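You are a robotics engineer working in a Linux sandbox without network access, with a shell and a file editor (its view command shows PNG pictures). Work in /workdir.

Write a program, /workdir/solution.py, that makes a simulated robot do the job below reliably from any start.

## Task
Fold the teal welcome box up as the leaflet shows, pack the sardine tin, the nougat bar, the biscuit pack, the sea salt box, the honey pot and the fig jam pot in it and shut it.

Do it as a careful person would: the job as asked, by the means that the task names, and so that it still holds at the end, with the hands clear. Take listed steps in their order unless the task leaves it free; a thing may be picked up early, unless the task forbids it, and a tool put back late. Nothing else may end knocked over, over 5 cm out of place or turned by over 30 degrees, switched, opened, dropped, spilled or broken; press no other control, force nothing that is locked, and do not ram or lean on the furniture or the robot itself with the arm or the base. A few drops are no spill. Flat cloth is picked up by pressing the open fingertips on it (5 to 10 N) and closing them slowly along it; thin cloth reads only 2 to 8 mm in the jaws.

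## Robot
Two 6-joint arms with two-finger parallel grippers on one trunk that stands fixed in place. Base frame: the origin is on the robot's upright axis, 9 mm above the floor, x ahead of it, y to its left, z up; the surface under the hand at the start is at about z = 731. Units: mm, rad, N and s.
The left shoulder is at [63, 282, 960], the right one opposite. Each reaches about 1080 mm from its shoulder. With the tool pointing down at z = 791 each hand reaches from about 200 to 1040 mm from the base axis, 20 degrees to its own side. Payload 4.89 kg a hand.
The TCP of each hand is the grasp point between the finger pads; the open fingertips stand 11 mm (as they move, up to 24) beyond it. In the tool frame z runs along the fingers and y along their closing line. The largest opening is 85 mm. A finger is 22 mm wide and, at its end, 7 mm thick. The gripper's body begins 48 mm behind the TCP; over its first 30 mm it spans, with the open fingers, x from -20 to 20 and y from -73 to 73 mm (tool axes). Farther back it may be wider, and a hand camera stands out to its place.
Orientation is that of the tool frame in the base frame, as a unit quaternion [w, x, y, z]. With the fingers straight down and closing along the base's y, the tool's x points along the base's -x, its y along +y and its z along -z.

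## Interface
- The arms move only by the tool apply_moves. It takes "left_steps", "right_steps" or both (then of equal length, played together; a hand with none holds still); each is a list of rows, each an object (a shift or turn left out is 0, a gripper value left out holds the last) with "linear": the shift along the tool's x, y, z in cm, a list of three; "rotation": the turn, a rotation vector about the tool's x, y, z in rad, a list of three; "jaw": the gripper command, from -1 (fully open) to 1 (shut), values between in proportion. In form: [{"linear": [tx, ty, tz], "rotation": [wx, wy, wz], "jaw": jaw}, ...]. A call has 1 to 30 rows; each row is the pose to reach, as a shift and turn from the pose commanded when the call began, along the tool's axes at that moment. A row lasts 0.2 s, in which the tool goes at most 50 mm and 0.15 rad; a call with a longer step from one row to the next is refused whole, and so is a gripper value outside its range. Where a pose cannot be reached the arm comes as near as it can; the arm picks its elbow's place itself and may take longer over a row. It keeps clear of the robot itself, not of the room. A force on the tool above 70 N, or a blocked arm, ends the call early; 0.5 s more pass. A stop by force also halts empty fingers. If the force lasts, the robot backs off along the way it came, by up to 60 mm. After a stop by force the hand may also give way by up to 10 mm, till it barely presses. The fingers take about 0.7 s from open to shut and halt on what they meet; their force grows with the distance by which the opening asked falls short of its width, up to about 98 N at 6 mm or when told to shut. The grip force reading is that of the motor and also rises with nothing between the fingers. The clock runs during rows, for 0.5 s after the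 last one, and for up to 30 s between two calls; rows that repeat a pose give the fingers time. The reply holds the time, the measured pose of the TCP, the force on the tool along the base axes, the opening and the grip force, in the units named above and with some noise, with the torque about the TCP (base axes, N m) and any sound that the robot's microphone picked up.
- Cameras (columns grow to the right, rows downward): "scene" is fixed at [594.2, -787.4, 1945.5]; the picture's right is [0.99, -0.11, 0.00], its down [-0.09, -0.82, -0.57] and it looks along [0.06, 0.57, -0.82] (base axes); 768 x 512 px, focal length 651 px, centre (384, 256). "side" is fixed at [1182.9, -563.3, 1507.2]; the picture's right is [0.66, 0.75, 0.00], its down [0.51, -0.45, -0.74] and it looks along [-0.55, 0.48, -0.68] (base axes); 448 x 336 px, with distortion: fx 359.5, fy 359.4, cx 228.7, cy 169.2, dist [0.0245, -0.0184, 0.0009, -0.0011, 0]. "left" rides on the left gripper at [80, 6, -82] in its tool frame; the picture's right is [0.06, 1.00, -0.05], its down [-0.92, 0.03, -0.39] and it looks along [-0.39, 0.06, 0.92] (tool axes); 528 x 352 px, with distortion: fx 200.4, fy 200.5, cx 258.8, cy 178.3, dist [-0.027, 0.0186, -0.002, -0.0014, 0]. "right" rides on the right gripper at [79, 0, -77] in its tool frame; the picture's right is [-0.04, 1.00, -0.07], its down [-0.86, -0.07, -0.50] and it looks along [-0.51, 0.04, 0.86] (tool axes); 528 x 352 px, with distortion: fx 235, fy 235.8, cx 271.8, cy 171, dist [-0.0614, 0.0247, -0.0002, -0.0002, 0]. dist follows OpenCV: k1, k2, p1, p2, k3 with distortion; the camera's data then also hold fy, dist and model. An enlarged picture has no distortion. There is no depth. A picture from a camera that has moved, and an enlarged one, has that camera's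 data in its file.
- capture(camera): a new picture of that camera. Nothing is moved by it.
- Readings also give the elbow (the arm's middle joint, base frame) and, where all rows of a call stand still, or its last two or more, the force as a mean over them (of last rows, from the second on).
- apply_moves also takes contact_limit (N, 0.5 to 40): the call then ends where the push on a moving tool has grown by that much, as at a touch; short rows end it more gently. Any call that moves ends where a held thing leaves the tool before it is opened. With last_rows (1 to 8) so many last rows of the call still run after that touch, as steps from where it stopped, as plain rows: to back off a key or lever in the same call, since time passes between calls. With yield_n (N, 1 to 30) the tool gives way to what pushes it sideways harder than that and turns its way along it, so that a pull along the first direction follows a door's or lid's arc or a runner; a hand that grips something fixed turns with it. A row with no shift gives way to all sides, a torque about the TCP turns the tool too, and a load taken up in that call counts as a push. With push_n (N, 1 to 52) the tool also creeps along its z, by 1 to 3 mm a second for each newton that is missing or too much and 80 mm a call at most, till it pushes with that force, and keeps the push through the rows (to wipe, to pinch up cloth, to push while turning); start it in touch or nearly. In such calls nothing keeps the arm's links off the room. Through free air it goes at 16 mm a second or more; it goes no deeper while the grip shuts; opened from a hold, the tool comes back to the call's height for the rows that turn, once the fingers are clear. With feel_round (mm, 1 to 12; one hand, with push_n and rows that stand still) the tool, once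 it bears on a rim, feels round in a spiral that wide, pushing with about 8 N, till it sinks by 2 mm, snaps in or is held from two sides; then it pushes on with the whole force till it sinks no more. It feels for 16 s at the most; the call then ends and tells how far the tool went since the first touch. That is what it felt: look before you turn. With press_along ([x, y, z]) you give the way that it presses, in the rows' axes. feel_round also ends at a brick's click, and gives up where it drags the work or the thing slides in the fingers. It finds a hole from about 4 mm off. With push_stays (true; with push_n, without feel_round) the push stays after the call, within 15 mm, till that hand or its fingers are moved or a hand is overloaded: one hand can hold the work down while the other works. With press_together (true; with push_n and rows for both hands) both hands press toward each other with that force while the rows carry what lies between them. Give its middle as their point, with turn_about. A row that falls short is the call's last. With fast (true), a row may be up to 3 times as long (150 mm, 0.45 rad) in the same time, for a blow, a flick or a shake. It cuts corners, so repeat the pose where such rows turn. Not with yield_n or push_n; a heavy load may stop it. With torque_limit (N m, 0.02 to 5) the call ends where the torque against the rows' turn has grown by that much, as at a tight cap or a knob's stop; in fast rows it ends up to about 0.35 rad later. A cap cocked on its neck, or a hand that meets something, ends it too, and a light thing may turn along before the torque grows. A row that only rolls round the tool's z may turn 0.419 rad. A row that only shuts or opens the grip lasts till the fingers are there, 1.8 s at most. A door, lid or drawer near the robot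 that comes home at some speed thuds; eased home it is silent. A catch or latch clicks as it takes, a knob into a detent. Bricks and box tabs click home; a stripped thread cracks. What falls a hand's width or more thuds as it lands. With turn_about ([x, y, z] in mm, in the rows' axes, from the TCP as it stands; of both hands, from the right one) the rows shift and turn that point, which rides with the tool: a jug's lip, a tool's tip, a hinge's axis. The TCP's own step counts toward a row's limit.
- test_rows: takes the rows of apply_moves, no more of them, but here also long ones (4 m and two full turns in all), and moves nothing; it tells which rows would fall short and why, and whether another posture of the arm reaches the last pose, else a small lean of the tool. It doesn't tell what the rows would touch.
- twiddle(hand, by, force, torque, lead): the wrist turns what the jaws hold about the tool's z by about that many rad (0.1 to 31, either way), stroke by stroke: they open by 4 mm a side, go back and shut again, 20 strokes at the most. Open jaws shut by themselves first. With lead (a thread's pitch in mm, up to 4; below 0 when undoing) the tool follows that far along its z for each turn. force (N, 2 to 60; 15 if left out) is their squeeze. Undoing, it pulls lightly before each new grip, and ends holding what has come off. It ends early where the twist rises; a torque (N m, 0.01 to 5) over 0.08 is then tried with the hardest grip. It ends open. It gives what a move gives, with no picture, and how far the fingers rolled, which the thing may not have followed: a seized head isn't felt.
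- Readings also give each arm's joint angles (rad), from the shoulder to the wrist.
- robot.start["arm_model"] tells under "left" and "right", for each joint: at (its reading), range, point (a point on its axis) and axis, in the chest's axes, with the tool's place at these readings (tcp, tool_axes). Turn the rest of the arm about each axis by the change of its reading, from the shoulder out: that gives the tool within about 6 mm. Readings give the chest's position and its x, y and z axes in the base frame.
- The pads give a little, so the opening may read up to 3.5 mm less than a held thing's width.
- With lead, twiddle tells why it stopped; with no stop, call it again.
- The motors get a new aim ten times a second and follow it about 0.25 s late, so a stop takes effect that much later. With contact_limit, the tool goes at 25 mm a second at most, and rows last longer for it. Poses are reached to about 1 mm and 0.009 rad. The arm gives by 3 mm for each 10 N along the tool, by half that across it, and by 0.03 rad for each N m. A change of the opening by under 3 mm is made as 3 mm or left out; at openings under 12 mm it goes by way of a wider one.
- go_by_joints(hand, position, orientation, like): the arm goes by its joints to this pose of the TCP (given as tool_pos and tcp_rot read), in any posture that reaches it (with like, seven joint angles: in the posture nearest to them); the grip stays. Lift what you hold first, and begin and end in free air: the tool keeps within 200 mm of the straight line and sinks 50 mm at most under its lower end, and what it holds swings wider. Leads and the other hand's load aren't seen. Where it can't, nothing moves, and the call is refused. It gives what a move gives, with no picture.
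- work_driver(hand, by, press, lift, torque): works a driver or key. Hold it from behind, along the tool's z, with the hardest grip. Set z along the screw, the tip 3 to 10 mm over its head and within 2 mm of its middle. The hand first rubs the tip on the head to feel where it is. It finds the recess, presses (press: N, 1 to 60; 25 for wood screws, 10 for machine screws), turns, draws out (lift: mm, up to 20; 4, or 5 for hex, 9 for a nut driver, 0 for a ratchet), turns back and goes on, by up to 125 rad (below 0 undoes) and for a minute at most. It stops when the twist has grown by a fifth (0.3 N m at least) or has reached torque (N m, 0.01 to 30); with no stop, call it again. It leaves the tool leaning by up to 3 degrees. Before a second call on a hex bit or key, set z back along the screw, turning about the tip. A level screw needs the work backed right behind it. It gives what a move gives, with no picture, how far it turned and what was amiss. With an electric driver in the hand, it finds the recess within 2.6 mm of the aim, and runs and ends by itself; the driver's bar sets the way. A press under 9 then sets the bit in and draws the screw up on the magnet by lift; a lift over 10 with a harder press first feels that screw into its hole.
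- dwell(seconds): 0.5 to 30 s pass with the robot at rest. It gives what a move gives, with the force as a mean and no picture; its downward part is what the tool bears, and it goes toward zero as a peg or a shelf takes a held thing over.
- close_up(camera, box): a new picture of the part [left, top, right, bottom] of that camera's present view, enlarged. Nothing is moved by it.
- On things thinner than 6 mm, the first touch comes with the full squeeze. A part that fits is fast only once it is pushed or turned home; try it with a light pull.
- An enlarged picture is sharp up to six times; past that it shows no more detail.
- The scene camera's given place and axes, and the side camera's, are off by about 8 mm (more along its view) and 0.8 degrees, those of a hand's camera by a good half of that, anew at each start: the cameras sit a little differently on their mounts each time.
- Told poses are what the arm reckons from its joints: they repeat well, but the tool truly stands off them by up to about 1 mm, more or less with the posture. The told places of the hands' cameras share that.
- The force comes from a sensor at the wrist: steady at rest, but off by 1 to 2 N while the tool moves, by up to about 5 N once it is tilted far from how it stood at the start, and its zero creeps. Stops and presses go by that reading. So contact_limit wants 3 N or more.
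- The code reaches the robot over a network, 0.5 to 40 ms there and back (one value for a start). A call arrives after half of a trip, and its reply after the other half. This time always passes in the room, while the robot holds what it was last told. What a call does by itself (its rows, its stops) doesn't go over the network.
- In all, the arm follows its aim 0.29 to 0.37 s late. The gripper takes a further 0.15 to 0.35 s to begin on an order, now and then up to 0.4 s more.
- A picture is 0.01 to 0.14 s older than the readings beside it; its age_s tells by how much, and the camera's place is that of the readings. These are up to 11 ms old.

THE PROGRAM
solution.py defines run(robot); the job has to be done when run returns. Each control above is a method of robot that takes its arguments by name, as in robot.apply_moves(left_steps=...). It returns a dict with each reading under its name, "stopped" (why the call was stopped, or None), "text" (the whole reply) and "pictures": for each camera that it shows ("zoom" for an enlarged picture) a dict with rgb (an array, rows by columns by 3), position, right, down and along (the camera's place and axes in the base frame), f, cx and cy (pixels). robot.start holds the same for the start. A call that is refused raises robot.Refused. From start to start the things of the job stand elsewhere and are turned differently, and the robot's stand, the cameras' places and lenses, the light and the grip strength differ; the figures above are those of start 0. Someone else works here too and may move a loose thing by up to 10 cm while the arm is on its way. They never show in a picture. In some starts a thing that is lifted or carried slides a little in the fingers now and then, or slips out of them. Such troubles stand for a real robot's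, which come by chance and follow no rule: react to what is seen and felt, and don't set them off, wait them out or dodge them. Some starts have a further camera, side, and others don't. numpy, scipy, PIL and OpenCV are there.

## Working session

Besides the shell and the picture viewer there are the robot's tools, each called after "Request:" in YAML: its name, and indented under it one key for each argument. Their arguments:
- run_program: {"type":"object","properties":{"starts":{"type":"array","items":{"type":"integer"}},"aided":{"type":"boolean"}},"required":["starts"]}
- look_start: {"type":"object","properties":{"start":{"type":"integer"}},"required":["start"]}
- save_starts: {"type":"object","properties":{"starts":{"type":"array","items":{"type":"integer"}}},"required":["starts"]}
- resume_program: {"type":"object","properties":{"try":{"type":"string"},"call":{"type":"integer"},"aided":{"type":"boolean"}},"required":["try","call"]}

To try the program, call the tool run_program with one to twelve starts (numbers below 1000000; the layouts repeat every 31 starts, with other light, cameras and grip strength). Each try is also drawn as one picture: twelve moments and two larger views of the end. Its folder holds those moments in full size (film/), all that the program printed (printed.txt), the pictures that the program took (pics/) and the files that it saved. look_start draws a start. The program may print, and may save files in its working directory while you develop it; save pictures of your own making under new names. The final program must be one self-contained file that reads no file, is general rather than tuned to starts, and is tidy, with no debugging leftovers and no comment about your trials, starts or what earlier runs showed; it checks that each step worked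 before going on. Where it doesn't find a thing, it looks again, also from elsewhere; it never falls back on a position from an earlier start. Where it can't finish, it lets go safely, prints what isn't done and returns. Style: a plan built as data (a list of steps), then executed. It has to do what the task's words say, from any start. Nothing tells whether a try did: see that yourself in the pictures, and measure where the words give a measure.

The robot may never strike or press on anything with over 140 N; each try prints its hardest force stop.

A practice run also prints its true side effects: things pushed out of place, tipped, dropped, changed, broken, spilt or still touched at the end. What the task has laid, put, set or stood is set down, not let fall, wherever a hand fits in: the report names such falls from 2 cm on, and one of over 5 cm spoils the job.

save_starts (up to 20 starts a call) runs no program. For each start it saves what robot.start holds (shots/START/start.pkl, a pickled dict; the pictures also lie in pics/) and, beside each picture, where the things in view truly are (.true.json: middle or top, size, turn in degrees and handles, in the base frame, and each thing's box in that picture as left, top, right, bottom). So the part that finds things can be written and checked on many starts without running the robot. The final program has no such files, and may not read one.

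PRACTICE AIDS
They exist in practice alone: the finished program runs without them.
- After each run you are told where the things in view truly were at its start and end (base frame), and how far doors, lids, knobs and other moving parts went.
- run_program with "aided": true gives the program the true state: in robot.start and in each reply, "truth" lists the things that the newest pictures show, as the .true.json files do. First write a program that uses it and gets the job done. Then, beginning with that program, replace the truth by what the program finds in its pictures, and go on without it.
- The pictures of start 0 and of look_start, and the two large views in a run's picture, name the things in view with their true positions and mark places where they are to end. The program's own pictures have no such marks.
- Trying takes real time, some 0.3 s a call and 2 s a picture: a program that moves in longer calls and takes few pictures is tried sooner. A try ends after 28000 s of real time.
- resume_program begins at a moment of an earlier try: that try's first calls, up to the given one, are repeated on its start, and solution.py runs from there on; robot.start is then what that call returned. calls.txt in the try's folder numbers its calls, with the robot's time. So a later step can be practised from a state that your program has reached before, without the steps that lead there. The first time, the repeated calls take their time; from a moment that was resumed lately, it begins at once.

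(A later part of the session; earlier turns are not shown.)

```bash
cd /workdir; cat src/p5_carry.py src/p7_plan.py src/dev_log.py src/dev_b.py
```

```text
# ---------------------------------------------------------------------------------- carrying things

@dataclass(frozen=True)
class Grip:
    """How a hand holds a thing: leaning about the closing line, with the fingers this far down its sides."""
    hand: str
    lean: float
    depth: float
    lengthwise: bool

    def width(self, thing):
        return thing.size[0 if self.lengthwise else 1]

    def spins(self, thing):
        square = thing.size[0] < 1.1 * thing.size[1]
        return np.arange(0, 360, 15 if thing.lid else 90 if square else 180) + 90 * self.lengthwise

    def pose(self, thing, spin, play, side_lean=0.0):
        """The hand's pose in the thing's frame, open by `play` more than the thing is wide."""
        back = self.depth / 2 * np.tan(np.radians(self.lean))
        tip = turn(Z, spin) @ vec(-back, 0, thing.size[2] - self.depth)
        return tip, turn(Z, spin) @ turn(X, side_lean) @ tool(0, self.lean), min(self.width(thing) + play, 85)


def grips(thing):
    """All grips worth trying with what speaks against each, the best first."""
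    deepest = min(0.6 * thing.size[2], 20)
    depths = [deepest] + [depth for depth in (15, 11.5, 9) if depth < deepest - 1]
    ways = (False, True) if 1.1 * thing.size[1] < thing.size[0] < 73 else (False,)
    ranked = [(abs(lean) / 10 + (lean < 0) / 2 + (deepest - depth) / 3 + lengthwise, Grip(hand, lean, depth, lengthwise))
              for hand, lean, depth, lengthwise in product(HANDS, range(-54, 55, 6), depths, ways)]
    return sorted(ranked, key=lambda pair: pair[0])


def lifted(pose, height, gap=None):
    return pose[0] + height * Z, pose[1], gap


def fits(arms, hand, frame, pose, relief, margin, lift):
    return (arms.lack(hand, lifted(pose, lift, pose[2]), frame) < 0
            and relief.depth(hand_at(frame, pose), margin) < -1.5)


def way_to_take(arms, thing, grip, relief):
    """The best pose in which to take the thing with this grip, as (cost, pose), or None."""
    def ways(skew, side_lean, play, margin):
        for spin in grip.spins(thing):
            pose = grip.pose(thing, spin + skew, play + 0.6 * abs(skew), side_lean)
            if fits(arms, grip.hand, thing.frame, pose, relief, margin, 20):
                yield abs(wrap(thing.frame.yaw + spin - home)) / 120, pose

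    toward = arms.shoulder[grip.hand] - thing.frame.origin
    home = heading(toward)
    if np.hypot(*toward[:2]) > 990 + 5 * abs(grip.lean):
        return None
    tries = product((0,) if thing.lid else (0, 12, -12, 24, -24), (0, 6, -6, 12, -12), ((24, 6), (14, 3)))
    for cost, skew, side_lean, room in sorted((abs(skew) / 5 + abs(side_lean) / 2 + 1.5 * (room[0] < 20), skew, side_lean, room)
                                              for skew, side_lean, room in tries):
        best = min(ways(skew, side_lean, *room), key=lambda way: way[0], default=None)
        if best:
            return cost + best[0], best[1]


def plan_move(arms, thing, relief, places, margin):
    """The best (grip, pose to take, place, pose to put) that brings the thing to one of the places."""
    best, least = None, np.inf
    for cost, grip in grips(thing):
        if cost >= least:
            break
        take = way_to_take(arms, thing, grip, relief)
        if not take or cost + take[0] >= least:
            continue
        for (place_cost, place), spin, tilt in product(places, grip.spins(thing), (0, 6, -6)):
            home = heading(arms.shoulder[grip.hand] - place.origin)
            total = cost + take[0] + place_cost + abs(tilt) / 10 + abs(wrap(place.yaw + spin - home)) / 120
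            if total < least:
                pose = grip.pose(thing, spin, 5, tilt)
                pose = lifted(pose, grip.width(thing) / 2 * abs(cos_sin(tilt)[1]), pose[2])
                if fits(arms, grip.hand, place, pose, relief, margin, 55):
                    best, least = (grip, take[1], place, pose), total
    return best


def take(job, name, plan_for):
    """Pick a thing up as plan_for(thing) says, looking again just before; returns the plan."""
    arms = job.arms
    for _ in range(4):
        view = find_near(job, name, job.things[name].frame.origin)
        if not view:
            find_thing(job, name)
            continue
        thing = job.things[name]
        plan = plan_for(thing)
        if not plan:
            return None
        grip, (tip, rot, gap) = plan[:2]

        def pose_at(thing):
            return arms.frame.from_base(thing.frame.to_base(tip)), arms.frame.rot.T @ thing.frame.rot @ rot, gap

        fly(job, grip.hand, arms.within_reach(grip.hand, lifted(pose_at(thing), 55, gap)), job.relief())
        thing, share = fit_thing([view, job.look(grip.hand)], thing)
        if share < 0.6:
            continue
        if thing.lid:
            thing.frame.yaw = job.things[name].frame.yaw
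        job.things[name], pose = thing, pose_at(thing)
        arms.move(grip.hand, lifted(pose, 20))
        if arms.lower(grip.hand, pose, 8) < 4 and squeeze(arms, grip.hand, pose, grip.width(thing)):
            thing.size[:2] *= arms.width(grip.hand) / grip.width(thing)
            job.carrier = grip.hand
            arms.move(grip.hand, lifted(pose, 20), step=10, carrying=True)
            return plan
        arms.move(grip.hand, (*arms.pose(grip.hand), gap), wait=3)
        arms.move(grip.hand, arms.within_reach(grip.hand, lifted(pose, 55)))
    raise Trouble(f"the {name} could not be gripped")


def squeeze(arms, hand, pose, width):
    """Close the jaws in fine steps till they bear lightly on a thing of about this width."""
    gap = width + 5
    while gap > width - 8:
        # The jaws make no move under 3 mm, so each step sets out from a wider opening.
        arms.move(hand, *[lifted(pose, 0, gap + 5)] * 2, lifted(pose, 0, gap), wait=2)
        if arms.grip(hand) > 7:
            return True
        gap -= 0.7 if arms.grip(hand) > 2 else 1.3
    return False


def release(job, lift):
    arms, hand, job.carrier = job.arms, job.carrier, None
    pose = arms.pose(hand)
    arms.move(hand, lifted(pose, 0, arms.width(hand) + 5), wait=3)
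    arms.move(hand, lifted(pose, lift), step=20)


def put(job, name, grip, place, pose):
    """Carry the held thing to a place and set it down; in the box, the place follows the box."""
    arms, hand, thing = job.arms, grip.hand, job.things[name]
    foot, yaw = arms.frame.from_base(place.origin), place.yaw - arms.frame.yaw
    tip, rot = arms.frame.from_base(place.to_base(pose[0])), arms.frame.rot.T @ place.rot @ pose[1]
    fly(job, hand, (tip + 55 * Z, rot, None), job.relief(name), thing.size[2] - grip.depth, step=30, carrying=True)
    if foot[2] > 1:
        job.eyes.track_box(hand)
    # A thing that has slid along the fingers meets a neighbour on its way down: try a little to either side.
    for nudge in (0, 5, -5, 10, -10):
        pose = tip + nudge * unit(rot[:, 0] * (1, 1, 0)), rot, None
        arms.move(hand, lifted(pose, 55), step=20, carrying=True)
        if arms.grip(hand) < 2:
            raise Dropped("it slipped out of the fingers")
        short = arms.lower(hand, lifted(pose, -1), 4, carrying=True)
        if short < 12:
            break
    release(job, 55 - short)
    thing.frame = Frame(arms.frame.to_base(foot + (short >= 12) * short * Z), arms.frame.yaw + yaw)
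    if short >= 12:
        raise Trouble(f"the {name} rests on something else")


def slots(frame, thing, sizes):
    """Where in the box a thing may go, clear of the flap and the wings, as (cost, frame)."""
    length, width = thing.size[:2]
    behind = 78 - sizes["nougat bar"][1]
    pot = max(sizes["honey pot"][1], sizes["fig jam pot"][1])
    front = np.clip(behind - pot - 9 - sizes["sardine tin"][1], -62, -55)
    middle = (front + sizes["sardine tin"][1] + behind) / 2
    places = {"sardine tin": [(length / 2 - 83, front + width / 2)],
              "nougat bar": [(-24, 78 - width / 2)],
              "biscuit pack": [(82 - length / 2, width / 2 - 54)],
              "sea salt box": [(55, 38), (55, 54)],
              "honey pot": [(-55, middle)],
              "fig jam pot": [(3, middle), (-3, middle)]}[thing.name]
    return [(rank / 2, frame.moved(x, y, z=CARD)) for rank, (x, y) in enumerate(places)]


def spare_places(arms, thing, table, relief, wanted):
    """Nearby free places on the table, as (cost, frame), at which wanted(thing) holds."""
    spots = grid_around(thing.frame.origin, 330, 330)[::5, ::5].reshape(-1, 3)
    spots[:, 2] = arms.frame.origin[2]
    margin = int(thing.size[1] / 2 + 14)
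    spots = spots[(outside(spots, table) < -50) & (relief.depth(spots[:, None], margin) < 1)]
    places = []
    for spot in sorted(spots, key=lambda spot: np.linalg.norm(spot - thing.frame.origin)):
        toward = min((shoulder - spot for shoulder in arms.shoulder.values()), key=np.linalg.norm)
        if np.hypot(*toward[:2]) > 950 or any(np.linalg.norm(spot - place.origin) < 35 for _, place in places):
            continue
        for yaw in (0, 45, -45, 90):
            there = replace(thing, frame=Frame(spot, heading(toward) + yaw))
            if relief.depth(there.rim(), 12) < 1 and wanted(there):
                places.append((np.linalg.norm(spot - thing.frame.origin) / 100, there.frame))
                break
        if len(places) == 6:
            break
    return places


def handy(arms, thing, relief):
    """Whether the nearer hand can take the thing squarely, with about the lean that packing needs."""
    hand = min(HANDS, key=lambda hand: np.linalg.norm(arms.shoulder[hand] - thing.frame.origin))
    grip = Grip(hand, 15, 0.5 * thing.size[2], False)
    return any(fits(arms, hand, thing.frame, grip.pose(thing, spin, 24), relief, 6, 30) for spin in grip.spins(thing))


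def move_aside(job, name, wanted):
    def plan_for(thing):
        relief = job.relief(name)
        return plan_move(job.arms, thing, relief, spare_places(job.arms, thing, job.table_outline, relief, wanted), 4)

    plan = take(job, name, plan_for)
    if not plan:
        raise Trouble(f"there is no way to move the {name}")
    put(job, name, plan[0], *plan[2:])


def lies_in_box(job, name):
    """Whether the thing is seen on the box's floor, clear of where the flap and the wings go."""
    frame = job.arms.frame
    seen = any(find_near(job, name, point) for point in (job.things[name].frame.origin, frame.to_base(CARD * Z)))
    return seen and outside(frame.from_base(job.things[name].footprint()), rectangle(-90, 90, -68, 84)).max() < 0


def pack(job, name):
    arms = job.arms

    def plan_for(thing):
        sizes = {other.name: other.size for other in job.things.values()}
        return plan_move(arms, thing, job.relief(name), slots(arms.frame, thing, sizes), 1)

    plan = take(job, name, plan_for)
    if not plan:
        relief = job.relief(name)
        move_aside(job, name, lambda thing: handy(arms, thing, relief))
        plan = take(job, name, plan_for)
    if not plan:
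        raise Trouble(f"there is no way to bring the {name} into the box")
    put(job, name, plan[0], *plan[2:])
    if not lies_in_box(job, name):
        raise Trouble(f"the {name} is not seen in its place in the box")


# ---------------------------------------------------------------------------------- making room

OPEN_BOX = {**dict.fromkeys(PANELS, 90.0), "floor": 0.0, "back wall": 25.0, "lid": 8.0, "flap": 58.0}
WORK_ZONES = [rectangle(-150, 150, -146, 143), rectangle(-97, 97, -196, 343), rectangle(-136, 136, 140, 290),
              rectangle(-60, 60, -228, 385), rectangle(-186, 186, -100, 100)]


def in_the_way(thing, start, goal):
    """Whether the thing lies where the blank is slid along or where the hands work on it."""
    rim = thing.rim()
    on_the_way = [Frame(start.origin + share * (goal.origin - start.origin), start.yaw + share * (goal.yaw - start.yaw))
                  for share in (0.35, 0.7)]
    return any(outside(frame.from_base(rim), zone).min() < 0 for frame, zone in
               [(start, rectangle(100, 186, -90, 0)), *product(on_the_way, WORK_ZONES[:3]), *product([goal], WORK_ZONES)])


def farthest_poses():
    """The poses that stretch the arms most; of each list of (hand, pose), one has to be reached."""
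    poses = {"left": [pry_poses("left")["front"], (vec(0, -45, 80), tool(), 20), (vec(0, -167, 65), tool(0, 0, -30), 47),
                      (vec(-140, -115, 85), tool(0, 21), 0), (vec(-55, 60, 75), tool(0, 24), 45),
                      (vec(-137, 40, 205), wing_tool(-1, 21), 0), (vec(-135, 150, 210), wing_tool(-1, 21), 0),
                      (vec(0, -167, 110), tool(-90), 26), (vec(0, -55, 105), tool(-90), 0)],
             "right": [pry_poses("right")["lid"], (vec(0, 360, 70), turn(X, -35) @ tool(-90), 26),
                       (vec(-140, 115, 85), tool(0, 21), 0), (vec(-45, -36, 75), tool(0, 24), 50),
                       (vec(0, 320, 25), tool(0, 0, 52), 0), (vec(0, 290, 130), tool(0, 0, 51), 85)]}
    return [[(hand, pry_poses(hand)["far side"]) for hand in HANDS],
            *([(hand, pose)] for hand in HANDS for pose in poses[hand])]


def room_to_edge(job, frame):
    """How far the box's floor lies inside the table's outline."""
    return -outside(frame.to_base(raised(PANELS["floor"][2], 0)), job.table_outline).max()


def work_place(job):
    """The nearest place for the blank at which both hands reach all of their work."""
    arms, start = job.arms, job.arms.frame
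    fixtures = Relief(job.fixtures, start)
    blank = raised(np.vstack([rim_points(outline, 15)[0] for _, _, outline in PANELS.values()]), 2)
    needs = farthest_poses()
    shifts = sorted((np.hypot(x, y) + 2.5 * abs(yaw), x, y, yaw) for x, y, yaw in
                    product(range(0, 121, 10), range(-100, 101, 10), range(-28, 29, 4)))
    best, least = None, np.inf
    for cost, *shift in shifts:
        if cost >= least:
            break
        goal = start.moved(*shift)
        reached = []
        for ways in needs:
            lack, pose = min(((arms.lack(hand, pose, goal), pose) for hand, pose in ways), key=lambda way: way[0])
            if lack > -6:
                break
            reached.append(hand_at(goal, pose))
        else:
            cost += 40 * sum(in_the_way(thing, start, goal) for thing in job.things.values())
            cost += 200 * sum(fixtures.depth(points, 4) > 1 for points in [goal.to_base(blank), *reached])
            cost += 10 * max(0, 25 - room_to_edge(job, goal))
            if cost < least:
                best, least = goal, cost
    if not best:
        raise Trouble("the box lies out of reach")
    return best


def make_room(job):
    """Choose where to fold the box, and move aside what is in the way or could not be reached later."""
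    arms, start = job.arms, job.arms.frame
    goal = job.work_place = work_place(job)
    for name in sorted(THINGS, key=lambda name: job.things[name].frame.origin[0]):
        thing = job.things[name]
        later = Relief(job.fixtures, goal, OPEN_BOX, [other for other in job.things.values() if other is not thing])
        if in_the_way(thing, start, goal) or not any(way_to_take(arms, thing, grip, later) for _, grip in grips(thing)):
            move_aside(job, name, lambda there: handy(arms, there, later) and not in_the_way(
                replace(there, size=there.size + 16), start, goal))
            arms.rest(*HANDS)

# ---------------------------------------------------------------------------------- the plan

# What to do, how often to try it, the function that does it, and its arguments.
PLAN = [
    ("find the flat box", 3, find_blank),
    ("find the table and the things on it", 1, map_table),
    ("make room to work", 3, make_room),
    ("fold the near side up", 2, fold_side, "near side", 1),
    ("draw the box within reach", 2, draw_closer),
    ("fold the far side up", 2, fold_side, "far side", -1),
    ("turn the far front ear in", 2, fold_ear, "far front ear", -1, "left"),
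    ("turn the near front ear in", 2, fold_ear, "near front ear", 1, "left"),
    ("raise the front wall", 2, raise_front),
    ("roll the inner wall over the ears", 3, roll_front),
    ("turn the far back ear in", 2, fold_ear, "far back ear", -1, "right"),
    ("turn the near back ear in", 2, fold_ear, "near back ear", 1, "right"),
    ("raise the back wall", 2, raise_back),
    ("take the lid up", 2, take_lid),
    ("fold the far wing in", 2, fold_wing, "far wing", -1),
    ("fold the near wing in", 2, fold_wing, "near wing", 1),
    ("fold the flap", 1, fold_flap),
    *((f"pack the {name}", 4, pack, name) for name in THINGS),
    ("shut the lid", 3, shut_lid),
    ("leave the box clear of the table's edge", 1, push_back),
]


def hands_off(job):
    """Stop pressing on the box and set down what is being carried."""
    arms = job.arms
    for hand in HANDS:
        arms.lift_off(hand)
    if job.carrier and arms.grip(job.carrier) > 2:
        tip, rot = arms.pose(job.carrier)
        arms.lower(job.carrier, (vec(*tip[:2], 5), rot, None), 4)
        release(job, 40)
    job.carrier = None


def attempt(job, tries, action, arguments):
    for tries_left in reversed(range(tries)):
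        try:
            return action(job, *arguments)
        except Trouble as trouble:
            if not tries_left:
                raise
            print(f"Trying again: {trouble}.")
            hands_off(job)


def open_jaws(job):
    arms = job.arms
    for hand in HANDS:
        if arms.width(hand) > arms.gap[hand] + 1:
            arms.settle(hand)
            arms.move(hand, (*arms.pose(hand), arms.width(hand) + 15), wait=4)


def withdraw(job):
    job.arms.rest(*HANDS, height=270)


def run(robot):
    job = Job(robot)
    for number, (_, tries, action, *arguments) in enumerate(PLAN):
        try:
            attempt(job, tries, action, arguments)
        except (Trouble, robot.Refused) as trouble:
            print(f"Stopped: {trouble}. Not done: {'; '.join(step[0] for step in PLAN[number:])}.")
            break
    else:
        print("The box is folded, packed and shut.")
    for action in (hands_off, open_jaws, withdraw):
        with suppress(Trouble, robot.Refused):
            attempt(job, 2, action, ())


import pickle, traceback
np.set_printoptions(precision=1, suppress=True, linewidth=200)
class Log:
    def __init__(s, robot):
        s.r = robot; s.start = robot.start; s.Refused = robot.Refused; s.shots = []; s.T = {}; s.last = robot.start; s.tag = ''; s.job = None; s.n = -1; s.out = []; s.note(robot.start)
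    def note(s, r):
        s.n += 1
        if 'left_tool_pos' in r: s.last = r
        s.fresh = {t['name']: t for t in r.get('truth') or []}; s.T.update(s.fresh); return r
    def capture(s, camera):
        r = s.note(s.r.capture(camera=camera)); j = s.job
        p = dict(r['pictures'][camera]); p['rgb'] = cv2.imencode('.png', p['rgb'])[1]
        s.shots.append(dict(camera=camera, tag=s.tag, pic=p, T=dict(s.T), fresh=list(s.fresh), state={k: v for k, v in s.last.items() if k not in ('pictures', 'truth')},
                            frame=(j.arms.frame.origin, j.arms.frame.yaw), angles=dict(j.angles), errors=dict(j.eyes.errors)))
        return r
    def __getattr__(s, k):
        return lambda **a: s.note(getattr(s.r, k)(**a))
    def err(s):
        b = s.T['teal welcome box']; F = Frame(vec(*b['centre'][:2], b['foot_top_z'][0]), b['yaw']); f = s.job.arms.frame
        return 'e%.0f,%.0f,%.0f' % (*F.from_base(f.origin)[:2], wrap(f.yaw - F.yaw))
    def dump(s):
        pickle.dump(dict(shots=s.shots, start={k: v for k, v in s.start.items() if k != 'pictures'}), open('log.pkl', 'wb'))
TN = {'far side': 'left side', 'near side': 'right side', 'flap': 'lid flap', 'far wing': 'left lid wing', 'near wing': 'right lid wing'}
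def tn(p): return 'teal welcome box ' + TN.get(p, p.replace('far', 'left').replace('near', 'right'))
def ab(p): return ''.join(w[0] for w in p.split()).upper() if ' ' in p and 'wing' not in p else p.replace(' wing', 'W')
_attempt, _run, _Job, _choose = attempt, run, Job, Eyes.choose
FULL = open('full.txt', 'w')
def say(*a): print(*a, file=FULL, flush=True)
def state(L): return ' '.join('%s%.0f' % (ab(p), L.fresh[tn(p)]['now']) for p in PANELS if tn(p) in L.fresh and abs(L.fresh[tn(p)]['now']) > 1)
def choose(s, view, panel, ranges):
    _choose(s, view, panel, ranges); L = s.arms.robot
    L.out += ['%s=%.0f/%s' % (ab(p), s.angles[p], '%.0f' % L.fresh[tn(p)]['now'] if tn(p) in L.fresh else '?') for p in ranges]
Eyes.choose = choose
_mt = Arms.move_together
def move_together(s, paths, *a, **k):
    try: _mt(s, paths, *a, **k)
    finally:
        for h, P in paths.items():
            say('  c%d t%.0f' % (s.robot.n, s.state['t']), h[0], s.pose(h)[0], 'e', s.pose(h)[0] - P[-1][0], 'F', s.force(h), 'w%.1f/%.0f' % (s.width(h), s.state[h + '_grasp_force']), state(s.robot), *[l[:150] for l in s.state['text'].split('\n') if not l.startswith(('t:', 'left', 'right', 'chest', 'stops so'))])
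Arms.move_together = move_together
def attempt(job, tries, action, arguments):
    if action in (hands_off, open_jaws, withdraw): return _attempt(job, tries, action, arguments)
    L = job.arms.robot; L.tag = action.__name__ + ' ' + ' '.join(map(str, arguments[:1])); L.out = []; say('STEP', L.tag, 'after call', L.n)
    if job.table_points is not None:
        A = job.arms; pickle.dump(dict(job={k: v for k, v in job.__dict__.items() if k not in ('arms', 'eyes', 'views', 'things', 'fixtures', 'work_place')}, wp=job.work_place and (job.work_place.origin, job.work_place.yaw), fixtures=job.fixtures[::6, ::6], things={n: (t.size, t.frame.origin, t.frame.yaw) for n, t in job.things.items()},
            arms={k: v for k, v in A.__dict__.items() if k not in ('robot', 'state', 'frame')}, frame=(A.frame.origin, A.frame.yaw), errors=job.eyes.errors, T=L.T, tag=L.tag), open('st%d.pkl' % L.n, 'wb'))
    n0 = L.n
    try: _attempt(job, tries, action, arguments)
    finally:
        if action is not map_table:
            L.capture('scene'); extra = ''
            if action is pack:
                t, b = L.T[arguments[0]], L.T['teal welcome box']; extra = '%s y%.0f t%.0f' % (job.arms.frame.from_base(vec(*t['centre'][:2], t['foot_top_z'][0])).round().astype(int), wrap(t['yaw'] - b['yaw'], 90), t['tilt'])
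            line = 'c%d t%.0f %s %s | %s %s' % (n0, L.last['t'], L.tag.replace('fold_ear ', '').replace('fold_side ', '').replace('fold_wing ', ''), ' '.join(L.out), extra or state(L), L.err()); say(line)
def Job(robot):
    j = robot.job = _Job(robot)
    if RESUME:
        d = pickle.load(open('/workdir/runs/%s/st%d.pkl' % RESUME, 'rb')); j.angles.update(d['job'].pop('angles')); j.__dict__.update(d['job']); j.arms.__dict__.update(d['arms']); j.arms.frame = Frame(*d['frame']); j.work_place = d['wp'] and Frame(*d['wp']); j.eyes.errors = d['errors']
        j.fixtures = np.kron(d['fixtures'], np.ones((6, 6), np.float32)); j.things = {n: replace(THINGS[n], size=t[0], frame=Frame(*t[1:])) for n, t in d['things'].items()}; robot.T = d['T']; robot.n = RESUME[1]
        while PLAN[0][2].__name__ + ' ' + ' '.join(map(str, PLAN[0][3:4])) != d['tag']: PLAN.pop(0)
        if STEPS: del PLAN[STEPS:]
    return j
def run(robot):
    if RESUME and 'arm_model' not in robot.start: robot.start['arm_model'] = pickle.load(open('/workdir/shots/0/start.pkl', 'rb'))['arm_model']
    L = Log(robot)
    try: _run(L)
    except Exception: print('\n'.join(l[:130] for l in traceback.format_exc().splitlines() if '^^' not in l)[-600:])
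    L.dump()
RESUME = None; STEPS = 0
```

```bash
cd /workdir; cat src/p6_fold.py
```

```text
# ---------------------------------------------------------------------------------- folding

PRY_GAP = 26.0
GIVE = 0.36  # mm that a hand gives way for each newton across it
FLOOR_HOLD = ((0, -50), tool(-90, 0, -14))


def pry_poses(hand):
    """Where the fingers stand, upright, to lift the far side, the front and the lid off the table."""
    return {"far side": (vec(-SIDE_EDGE - 18, SIDE[hand] * 45, 0), tool(), PRY_GAP),
            "front": (vec(0, FRONT_EDGE - 18, 0), tool(-90), PRY_GAP),
            "lid": (vec(0, FLAP_EDGE + 18, 0), tool(-90), PRY_GAP)}


def pry(arms, hand, edge, inward, lean, rot, lift, push):
    """Get the fingers under a flat panel: one drags its edge up, the other takes it over lower down.

    The wrist leans along `lean` meanwhile. Returns the edge's point as it was felt.
    """
    half = PRY_GAP / 2 + 7
    sense = -lean @ np.cross(Z, inward)
    first, second = (PAD * inward - half * lean) @ rot, (PAD * inward + half * lean) @ rot
    roll = np.degrees(np.arcsin(lift / (2 * half)))
    level = turn(Z, -4 * sense) @ rot
    raised = turn(inward, roll * sense) @ level
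    swapped = turn(inward, roll * sense) @ turn(Z, 4 * sense) @ rot

    def corner_at(point, pose_rot=level, corner=first):
        return point - pose_rot @ corner, pose_rot, PRY_GAP

    start = edge - half * lean
    arms.travel(hand, corner_at(start - 7 * inward + 8 * Z))
    arms.move(hand, corner_at(start - 7 * inward - Z), corner_at(start + 3 * inward - Z), step=4)
    felt = arms.pose(hand)[0] + level @ first
    pressed = felt + inward * push * GIVE
    beside = pressed + 2 * half * cos_sin(roll)[0] * lean
    arms.move(hand, corner_at(pressed - 0.3 * Z),
              corner_at(pressed + (lift + 0.5) * Z + 0.7 * inward, raised),
              corner_at(beside + Z + 0.7 * inward, swapped, second), step=2.2)
    return felt + half * lean


def stand_by(arms, hand):
    """Hover beside the box on the hand's own side, with the box in view."""
    arms.lift_off(hand)
    arms.hover(hand, (-30, SIDE[hand] * 170, 150), tool(0, 10), PRY_GAP)


def hold_down(job, hand, place, rot, force):
    """Hold the box down with one hand, while the other one's camera sees where it lies."""
    job.arms.hover(hand, (*place, 70), rot, 0)
    job.eyes.track_box(OTHER[hand])
    job.arms.press(hand, place, rot, force)
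    job.eyes.track_box(OTHER[hand])


def hold_floor(job, hand):
    """Hold the floor down, the wrist leaning out of the other hand's way."""
    if hand not in job.arms.pressing:
        stand_by(job.arms, OTHER[hand])
        place = vec(0, SIDE[hand] * 58, 20)
        lean = job.arms.least_lean(hand, lambda lean: [(place, tool(0, lean, SIDE[hand] * 25), 0)])
        hold_down(job, hand, place[:2], tool(0, lean, SIDE[hand] * 25), 50)


def draw_closer(job):
    """Take the standing near side between the fingers and slide the box to its place of work."""
    arms = job.arms
    for _ in range(3):
        goal = Frame(arms.frame.from_base(job.work_place.origin), job.work_place.yaw - arms.frame.yaw)
        if np.linalg.norm(goal.origin) + 3 * abs(goal.yaw) < 6:
            return
        tip, rot = vec(HALF_X + 1, -10, 28), tool(-90)
        arms.lift_off("right")
        arms.rest("right")
        arms.travel("left", (tip, rot, 30))
        arms.move("left", (tip, rot, 0), wait=4)
        tip, rot = goal.to_base(tip), goal.rot @ rot
        arms.move("left", (tip, rot, None), step=5, wait=1)
        arms.move("left", (tip, rot, 30), wait=3)
        arms.move("left", (tip + 60 * Z, rot, None))
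        arms.frame = job.work_place
        arms.hover("left", (-20, -80, 150), tool(0, 10), PRY_GAP)
        job.eyes.track_box("left")
    raise Trouble("the box does not follow the hand")


def angle_from_above(job, hand, panel, point):
    """Hover with the camera over the point and measure the panel's angle."""
    job.arms.hover(hand, point + (-35, 0, 55), tool(), height=80)
    return job.eyes.measure_angle(hand, panel)


def fold_side(job, panel, sign):
    """Lift a side wall and bend it well past upright, so that it stays up when it springs back."""
    arms, rot = job.arms, tool()
    hand = "left" if sign > 0 else min(HANDS, key=lambda hand: max(arms.lack(hand, pry_poses(hand)["far side"]), -15))
    hold_floor(job, OTHER[hand])
    y, hinge, depth, bend = SIDE[hand] * 45, HALF_X, 9.0, 156

    def on_face(angle, radius, gap=None, deeper=0.0):
        c, s = cos_sin(angle)
        return vec(sign * (hinge + PAD + radius * c + 1.5 * s), y, 1.5 + radius * s - 1.5 * c - deeper), rot, gap

    def under_edge(angle):
        c, s = cos_sin(angle)
        return vec(sign * (hinge + PAD + 46.5 * c + 1.5 * s), y, 49.5 * s - 7), rot, None

    for push in (12, 15, 18, 20):
        if job.angles[panel] < 15:
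            edge = pry(arms, hand, vec(sign * SIDE_EDGE, y, 0), -sign * X, SIDE[hand] * Y, rot, 7, push)
            hinge = sign * edge[0] - WALL
        else:
            arms.travel(hand, (vec(sign * (SIDE_EDGE + 16), y, 4), rot, PRY_GAP), 75)
        arms.move(hand, *map(under_edge, (12, 20, 30, 40, 50, 60)), on_face(75, 40), on_face(90, 37))
        arms.move(hand, on_face(95, 39, 0))
        for _ in range(6):
            arms.move(hand, *(on_face(angle, 40) for angle in (112, 125, 140)), on_face(bend, 40, None, depth), step=15)
            lag = arms.pose(hand)[0][2] - on_face(bend, 40)[0][2]
            if lag < 2 - depth:
                break
            depth = min(14.0, depth + 0.7 * (lag - 2.7))
        arms.move(hand, *(on_face(angle, 37) for angle in (120, 100, 80, 65)))
        if angle_from_above(job, hand, panel, vec(sign * HALF_X, y, 50)) > 83:
            job.angles.update(dict.fromkeys(hanging_on(panel)[1:], -31.0))  # the floor has bent the ears back
            return
        bend += 3 * (job.angles[panel] > 15)
    raise Trouble(f"the {panel} does not stay up")


def fold_ear(job, panel, sign, hand):
    """Swing an ear of a standing side wall inward, far enough to stay across the box."""
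    arms, end, bend = job.arms, SIDE[hand], 176 if hand == "left" else 172
    hinge = vec(sign * HALF_X, end * EAR_HINGE, 0)
    if hand == "left":
        hold_floor(job, "right")
    else:
        hold_tray(job)

    def on_face(angle, lean):
        # High up and drawing toward the crease, the fingers keep the ear's corner out of the floor's slot.
        c, s = cos_sin(angle)
        normal = vec(sign * c, end * s, 0)
        radius, height = np.interp(angle, (-55, 30, 110), (38, 46, 37)), np.interp(angle, (110, 145), (32, 22))
        return against(hinge + vec(-sign * s * radius, end * c * radius, height) + 1.5 * normal, normal, tool(0, lean))

    lean = arms.least_lean(hand, lambda lean: [lifted(on_face(-55, lean), 46, 0)])
    for _ in range(3):
        start = max(job.angles[panel] - 35, -55) if job.angles[panel] > 20 else -55
        arms.travel(hand, on_face(start, lean), 75)
        angles = [*np.arange(start + 15, bend, 15), *[bend, 145, 120, 145] * 4, *np.linspace(bend, 60, 6)]
        arms.move(hand, *(on_face(angle, lean) for angle in angles), step=25)
        if angle_from_above(job, hand, panel, vec(sign * 70, end * 100, 50)) > 82:
            return
        bend += 4
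    raise Trouble(f"the {panel} does not stay in")


def square_side(arms, sign):
    """Push a side wall upright; where it sags, its ear stands too high for the wall to roll over it."""
    def beside(out, lean, z=50):
        return vec(sign * (HALF_X + out), -40, z) + tool(0, lean) @ vec(sign * PAD, 0, 12), tool(0, lean), 0

    lean = arms.least_lean("left", lambda lean: [beside(22, lean, 85)])
    arms.travel("left", beside(22, lean), 75)
    arms.move("left", *(beside(out, lean) for out in (0.5, 0.5, 0.5, 10)), step=4)


def raise_front(job):
    """Lift the front panel, bend its top over first and then raise the wall."""
    arms, rot = job.arms, tool(-90)
    hold_floor(job, "right")

    def circle(angle, radius=78, y=0.0, z=1.5):
        return y - radius * cos_sin(angle)[0], z + radius * cos_sin(angle)[1]

    way = [(-100 * cos_sin(angle)[0], 103 * cos_sin(angle)[1] - 12) for angle in (12, 20, 28)]
    way += [circle(angle, 53, -46, 2 - (angle - 40) / 12) for angle in (50, 65, 76)]
    way += [*map(circle, (52, 62, 72, 82, 90, 100, 110, 117)), (41, 60), (43, 50), (43, 50), (43, 50), (41, 60)]
    way += [*map(circle, (117, 100, 85)), (-30, 78), (-75, 72), (-85, 110)]
    for sign in (1, -1):
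        square_side(arms, sign)
    for push in (12, 15, 18):
        edge = pry(arms, "left", vec(0, FRONT_EDGE, 0), Y, X, rot, 12, push)
        arms.frame = arms.frame.moved(0, np.clip(edge[1] - FRONT_EDGE, -2, 2))
        job.angles.update({"front wall": 42.0, "wall top": 33.0})
        arms.move("left", *((vec(0, y - HALF_Y - PAD, z), rot, None) for y, z in way))
        arms.hover("left", (0, -175, 110), tool(0, 0, -30), 47)
        if job.eyes.measure_front("left") > 20:
            return
        job.eyes.track_box("left")
    raise Trouble("the front wall does not come up")


def roll_front(job):
    """Roll the inner wall over the ears, pinch it and push it down till its tabs click into the floor."""
    arms = job.arms
    hold_floor(job, "right")

    def inner_tip(y, z, lean, gap):
        return vec(0, y - HALF_Y, z) - gap / 2 * upright(lean), tool(0, 0, -lean), gap

    def folding(angle, radius, lean):
        c, s = cos_sin(angle)
        y = 6.8 + radius * c + s
        return inner_tip(y, 50.7 - radius * s - 1.5 * c, lean, (y + 2.5) / cos_sin(lean)[0])

    arms.travel("left", inner_tip(-92, 50, 30, 14), 100)
    arms.move("left", inner_tip(-62, 50, 30, 14), inner_tip(-48, 63, 30, 47), step=10, wait=1)
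    over = ((-30, 74), (-10, 78), (10, 75), (26, 66), (35, 57), (39, 49))
    arms.move("left", *(inner_tip(y, z, 30, 47) for y, z in over), step=7)
    for point in ((15, 31, 27), (30, 30, 24), (45, 29, 20), (56, 28, 17), (41, 33, 17), (40, 42, 15), (42, 49, 10)):
        arms.move("left", folding(*point), step=3, wait=1)
    arms.move("left", inner_tip(43, 4.5, 0, 45), step=3, wait=1)
    if arms.pose("left")[0][2] > 8:
        arms.move("left", inner_tip(43, 45, 0, 50), inner_tip(0, 100, 0, 70), step=10)
        raise Trouble("the finger does not slide over the inner wall's edge")
    # With the pad on the wall's lower edge, friction lifts the tabs over the floor; they drop in once the pinch eases.
    for y in (37, 30, 24, 20, 16, 12, 7):
        arms.move("left", inner_tip(y, 4.5, 0, y + 1.5), step=3, wait=2)
    arms.move("left", inner_tip(10, 5, 0, 14), wait=2)
    arms.travel("left", inner_tip(10, 60, 0, 0), 65)
    for z in (46, 43, 40, 37):
        if arms.clicks < 2:
            arms.move("left", inner_tip(10, z, 0, 0), step=3, wait=1)
    arms.move("left", inner_tip(10, 90, 0, 0), step=20)
    if arms.clicks < 2:
        raise Trouble("the inner wall's tabs did not click home")
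    job.angles.update(dict.fromkeys(LOCKED, 90.0))


def hold_tray(job):
    """Hold the tray down with the left hand, just behind the front wall."""
    if "left" not in job.arms.pressing:
        stand_by(job.arms, "right")
        hold_down(job, "left", *FLOOR_HOLD, 50)


def raise_back(job):
    """Lift the lid by its end and swing it up, which bends the back wall upright."""
    arms, rot = job.arms, tool(-90)
    corner = vec(0, -PAD, 14) @ rot
    hold_tray(job)

    def at_edge(angle, lean, radius):
        leaning = turn(X, -lean) @ rot
        return HALF_Y * Y + radius * upright(angle) - leaning @ corner, leaning, None

    arc = [(20, 35), (30, 30), (45, 20), (60, 10), (75, 5)]
    for push in (8, 11, 14):
        length = pry(arms, "right", vec(0, FLAP_EDGE, 0), -Y, X, rot, 14, push)[1] - HALF_Y
        way = [(8, 0), (9, 35), *arc, (90, 0), (90, 0), (90, 0), *arc[::-1]]
        arms.move("right", *(at_edge(angle, lean, length - 2.8) for angle, lean in way),
                  at_edge(18, 35, length + 30), step=25)
        arms.hover("right", (0, 330, 230), tool(0, 0, 25), 85, 200)
        if job.eyes.measure_lid("right") > 11:
            return
    raise Trouble("the back wall does not come up")


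HELD_WALL = 58.0  # the back wall's angle while the lid is held upright
LID_FOOT = vec(0, HALF_Y, 1.5) + WALL * upright(HELD_WALL)


def wing_tool(sign, lean):
    """The left hand reaches over the lid's top, turned so that the hands' cameras keep apart."""
    return turn(X, 45) @ tool(15 * sign, lean)


def wing_lean(arms):
    return arms.least_lean("left", lambda lean: [(LID_FOOT + (-135, 38, 167), wing_tool(-1, lean), 0),
                                                 (LID_FOOT + (-137, -70, 162), wing_tool(-1, lean), 0)])


def take_lid(job):
    """Scoop the leaning lid up, grip it across the flap's crease and swing the back wall upright with it."""
    arms = job.arms
    hold_tray(job)
    rot = tool(0, wing_lean(arms))
    slope = lid_slope(job.angles)
    low = min(slope - 8, 14)

    def lower_tip(angle, tilt, depth, gap=85):
        lean = 90 - angle + tilt
        point = vec(0, HALF_Y, 1.5) + (FLAP_EDGE - HALF_Y - depth) * upright(angle)
        return point - max(gap / 2 - 1.5, 0) * upright(-lean), turn(X, -lean) @ rot, gap

    way = [(slope + 15, -30, -12), (low + 10, -30, -12), (low, -30, -12), (low, -25, 15), (24, -15, 15), (36, -5, 15),
           (40, 0, 35, 70), (40, 0, 65, 36)]
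    arms.travel("right", lower_tip(*way[0]), 200)
    arms.move("right", *(lower_tip(*point) for point in way), step=30)
    arms.move("right", lower_tip(40, 0, 65, 12), lower_tip(40, 0, 65, 0), step=4, wait=4)
    if not 1.5 < arms.width("right") < 6:
        arms.move("right", lower_tip(40, 0, 60, 36), lower_tip(40, 0, -30), step=15)
        raise Trouble("the lid is not between the fingers")
    # A light pull keeps the lid's own crease straight; where it slackens tells how deep the grip is.
    way = [(50, 0, 54), (60, 0, 50), (70, 0, 48), (80, 0, 47), *[(70, 0, 47), (88, 3, 47), (88, 3, 47)] * 3]
    arms.move("right", *(lower_tip(*point, 0) for point in way), step=20)
    for depth in range(49, 66, 3):
        arms.move("right", lower_tip(86, 0, depth, 0))
        if arms.force("right")[2] > -5:
            break
    arms.move("right", (LID_FOOT + (arms.pose("right")[0][2] - 1 - WALL) * Z, rot, 0), step=10, wait=1)
    job.angles.update({"back wall": HELD_WALL, "lid": 90 - HELD_WALL})
    arms.lift_off("left")


def fold_wing(job, panel, sign):
    """Hook a wing forward by its top edge, then bend it almost flat onto the lid."""
    arms, bend = job.arms, 172
    rot = wing_tool(sign, wing_lean(arms))

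    def beside(out, y, z):
        return LID_FOOT + (sign * (LID_HALF + out), y, z), rot, 0

    def on_face(angle):
        c, s = cos_sin(angle)
        normal = vec(sign * s, c, 0)
        return against(beside(30 * c, -30 * s, 106)[0] + 1.5 * normal, normal, rot)

    for _ in range(3):
        arms.travel("left", beside(45, -70, 162), 190)
        if job.angles[panel] < 55:
            arms.move("left", beside(40, 35, 166))
            arms.move("left", beside(40, 35, 133), beside(42, 5, 131), beside(34, -20, 122), beside(22, -28, 110), step=8)
        else:
            arms.move("left", on_face(50))
        angles = [*np.linspace(90, bend, 6), *[140, 115, 140, bend] * 3, *np.linspace(bend, 65, 6)]
        arms.move("left", *map(on_face, angles), beside(35, -70, 152), step=15)
        arms.hover("left", *beside(-55 * sign, -107, 152))
        if job.eyes.measure_angle("left", panel) > 83:
            return
        bend += 3
    raise Trouble(f"the {panel} does not stay in")


def fold_flap(job):
    """Take the flap alone and turn it over while the lid is laid back; it is left springy."""
    arms = job.arms
    rot = tool(0, wing_lean(arms))
    hold_down(job, "left", *FLOOR_HOLD, 20)
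    grip = arms.pose("right")[0]
    higher = vec(*grip[:2], LID_FOOT[2] + LID + 14)
    crease = higher[1:] - (HALF_Y, 15.5)
    arms.move("right", (grip - 3 * Y, rot, 12), wait=3)
    arms.move("right", (higher - 3 * Y, rot, 12), (higher, rot, 0), step=20, wait=4)

    def holding(lid, flap, gap=None, out=14):
        along = lid + flap + 5
        radius = np.interp(lid, (40, heading(crease)), (211, np.linalg.norm(crease)))
        return vec(grip[0], HALF_Y, 1.5) + radius * upright(lid) + out * upright(along), turn(X, along - 90) @ rot, gap

    way = (70, 20), (60, 32), (50, 45), (42, 58), (35, 70), (27, 85), (20, 100), (17, 115)
    arms.move("right", *(holding(*point) for point in way), step=15)
    held = 1.5 < arms.width("right") < 6
    arms.move("right", holding(20, 100), holding(25, 80), holding(30, 58), step=15)
    arms.move("right", holding(30, 58, 50), wait=3)
    arms.move("right", holding(30, 58, 50, 70))
    arms.hover("right", (20, 250, 230), tool(0, 15), 85, 200)
    job.angles["flap"] = 58.0
    job.eyes.measure_lid("right")
    if not held or job.eyes.measure_angle("right", "flap") < 35:
        raise Trouble("the flap is not folded")
    arms.lift_off("left")


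def shut_lid(job):
    """The right hand swings the lid down while the left tucks the flap in and then presses it flush."""
    arms = job.arms

    def on_lid(wall, lid, radius, lean=45):
        normal = upright(wall + lid - 90)
        point = vec(0, HALF_Y, 1.5) + WALL * upright(wall) + radius * upright(wall + lid) + 1.5 * normal
        return against(point, normal, tool(0, 0, lean))

    def face_at(y, z, lean=6):
        rot = tool(-90, 0, -lean)
        return vec(0, y, z) + PAD * rot[:, 0], rot, 0

    def on_flap(flap):
        tip = vec(0, HALF_Y, 1.5 + WALL) + LID * upright(158) + FLAP * upright(158 + flap) + 1.5 * upright(68 + flap)
        return face_at(tip[1], tip[2] - 7)

    arms.rest("right")
    if lid_slope(job.angles) < 90:
        arms.hover("left", (-30, -90, 170), tool(0, 10), 0, 170)
        job.eyes.track_box("left")
    arms.travel("left", face_at(-HALF_Y - 12, 33, 30), 120)
    arms.move("left", face_at(-HALF_Y - 1, 33, 30), step=6)
    low = min(lid_slope(job.angles) - 8, 18)
    arms.travel("right", on_lid(low, 3, 215, 40), 200)
    arms.move("right", on_lid(low, 3, 150, 60), step=20)
    # The wings pass the ears only if the back wall stands upright: push at its top, then go on over the lid's crease.
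    way = (35, 3, 150), (55, 3, 150), (75, 3, 150), (35, 52, 15), (50, 40, 10), (70, 20, 8), (80, 10, 8)
    arms.move("right", *(on_lid(*point, 55) for point in way), step=15)
    way = (0, 8, 55), (20, 14), (40, 22), (55, 32), (62, 48), (68, 68), (70, 83)
    arms.move_gently("right", *(on_lid(89, *point) for point in way))
    arms.move("left", face_at(-125, 33, 30), face_at(-125, 85), step=20)
    arms.move("left", *map(on_flap, (50, 60, 70, 80, 90, 100)), face_at(-73, 62), step=5)
    arms.move_together({"right": [on_lid(89, 76, 83), on_lid(89, 80, 84), on_lid(89, 85, 85)],
                        "left": [face_at(-73, 56), face_at(-74, 56), face_at(-76, 56)]}, step=2.5)
    arms.move("left", face_at(-95, 57), step=8)
    arms.travel("left", (vec(0, -58, 100), tool(-90), 0), 105)
    free = arms.force("left")
    for z in (74, 66, 58, 52.5):
        arms.move("left", (vec(0, -58, z), tool(-90), 0), step=6)
        if (arms.force("left") - free)[2] > 6:
            break
    arms.move("right", (arms.pose("right")[0] + (0, 90, 70), tool(0, 0, 30), 0), step=25)
    arms.rest("right")
    if not seen_shut(job):
        raise Trouble("the lid does not stay shut")


def seen_shut(job):
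    job.arms.hover("left", (60, -110, 150), tool(-45, 15, -15), 85, 150)
    return job.eyes.lid_is_shut("left")


def push_back(job):
    """Slide the shut box away from the table's edge if it had to be folded close to it."""
    arms, rot = job.arms, tool(0, 15)
    for _ in range(3):
        if room_to_edge(job, arms.frame) > 15:
            return
        way = next((way for way in range(10, 60, 5) if room_to_edge(job, arms.frame.moved(-way, 0)) > 25), 60)
        tip = against(vec(HALF_X + CARD / 2, 0, 16), X, rot)[0]
        arms.travel("left", (tip + 12 * X, rot, 70))
        arms.move("left", (tip - way * X, rot, None), step=5, wait=1)
        arms.move("left", (tip + (12 - way) * X, rot, None))
        arms.frame = arms.frame.moved(-way, 0)
        arms.hover("left", (-20, -80, 170), tool(0, 10), 85)
        job.eyes.track_box("left")
        if not seen_shut(job):
            raise Trouble("the lid has come open")
    raise Trouble("the box still stands at the table's edge")
```

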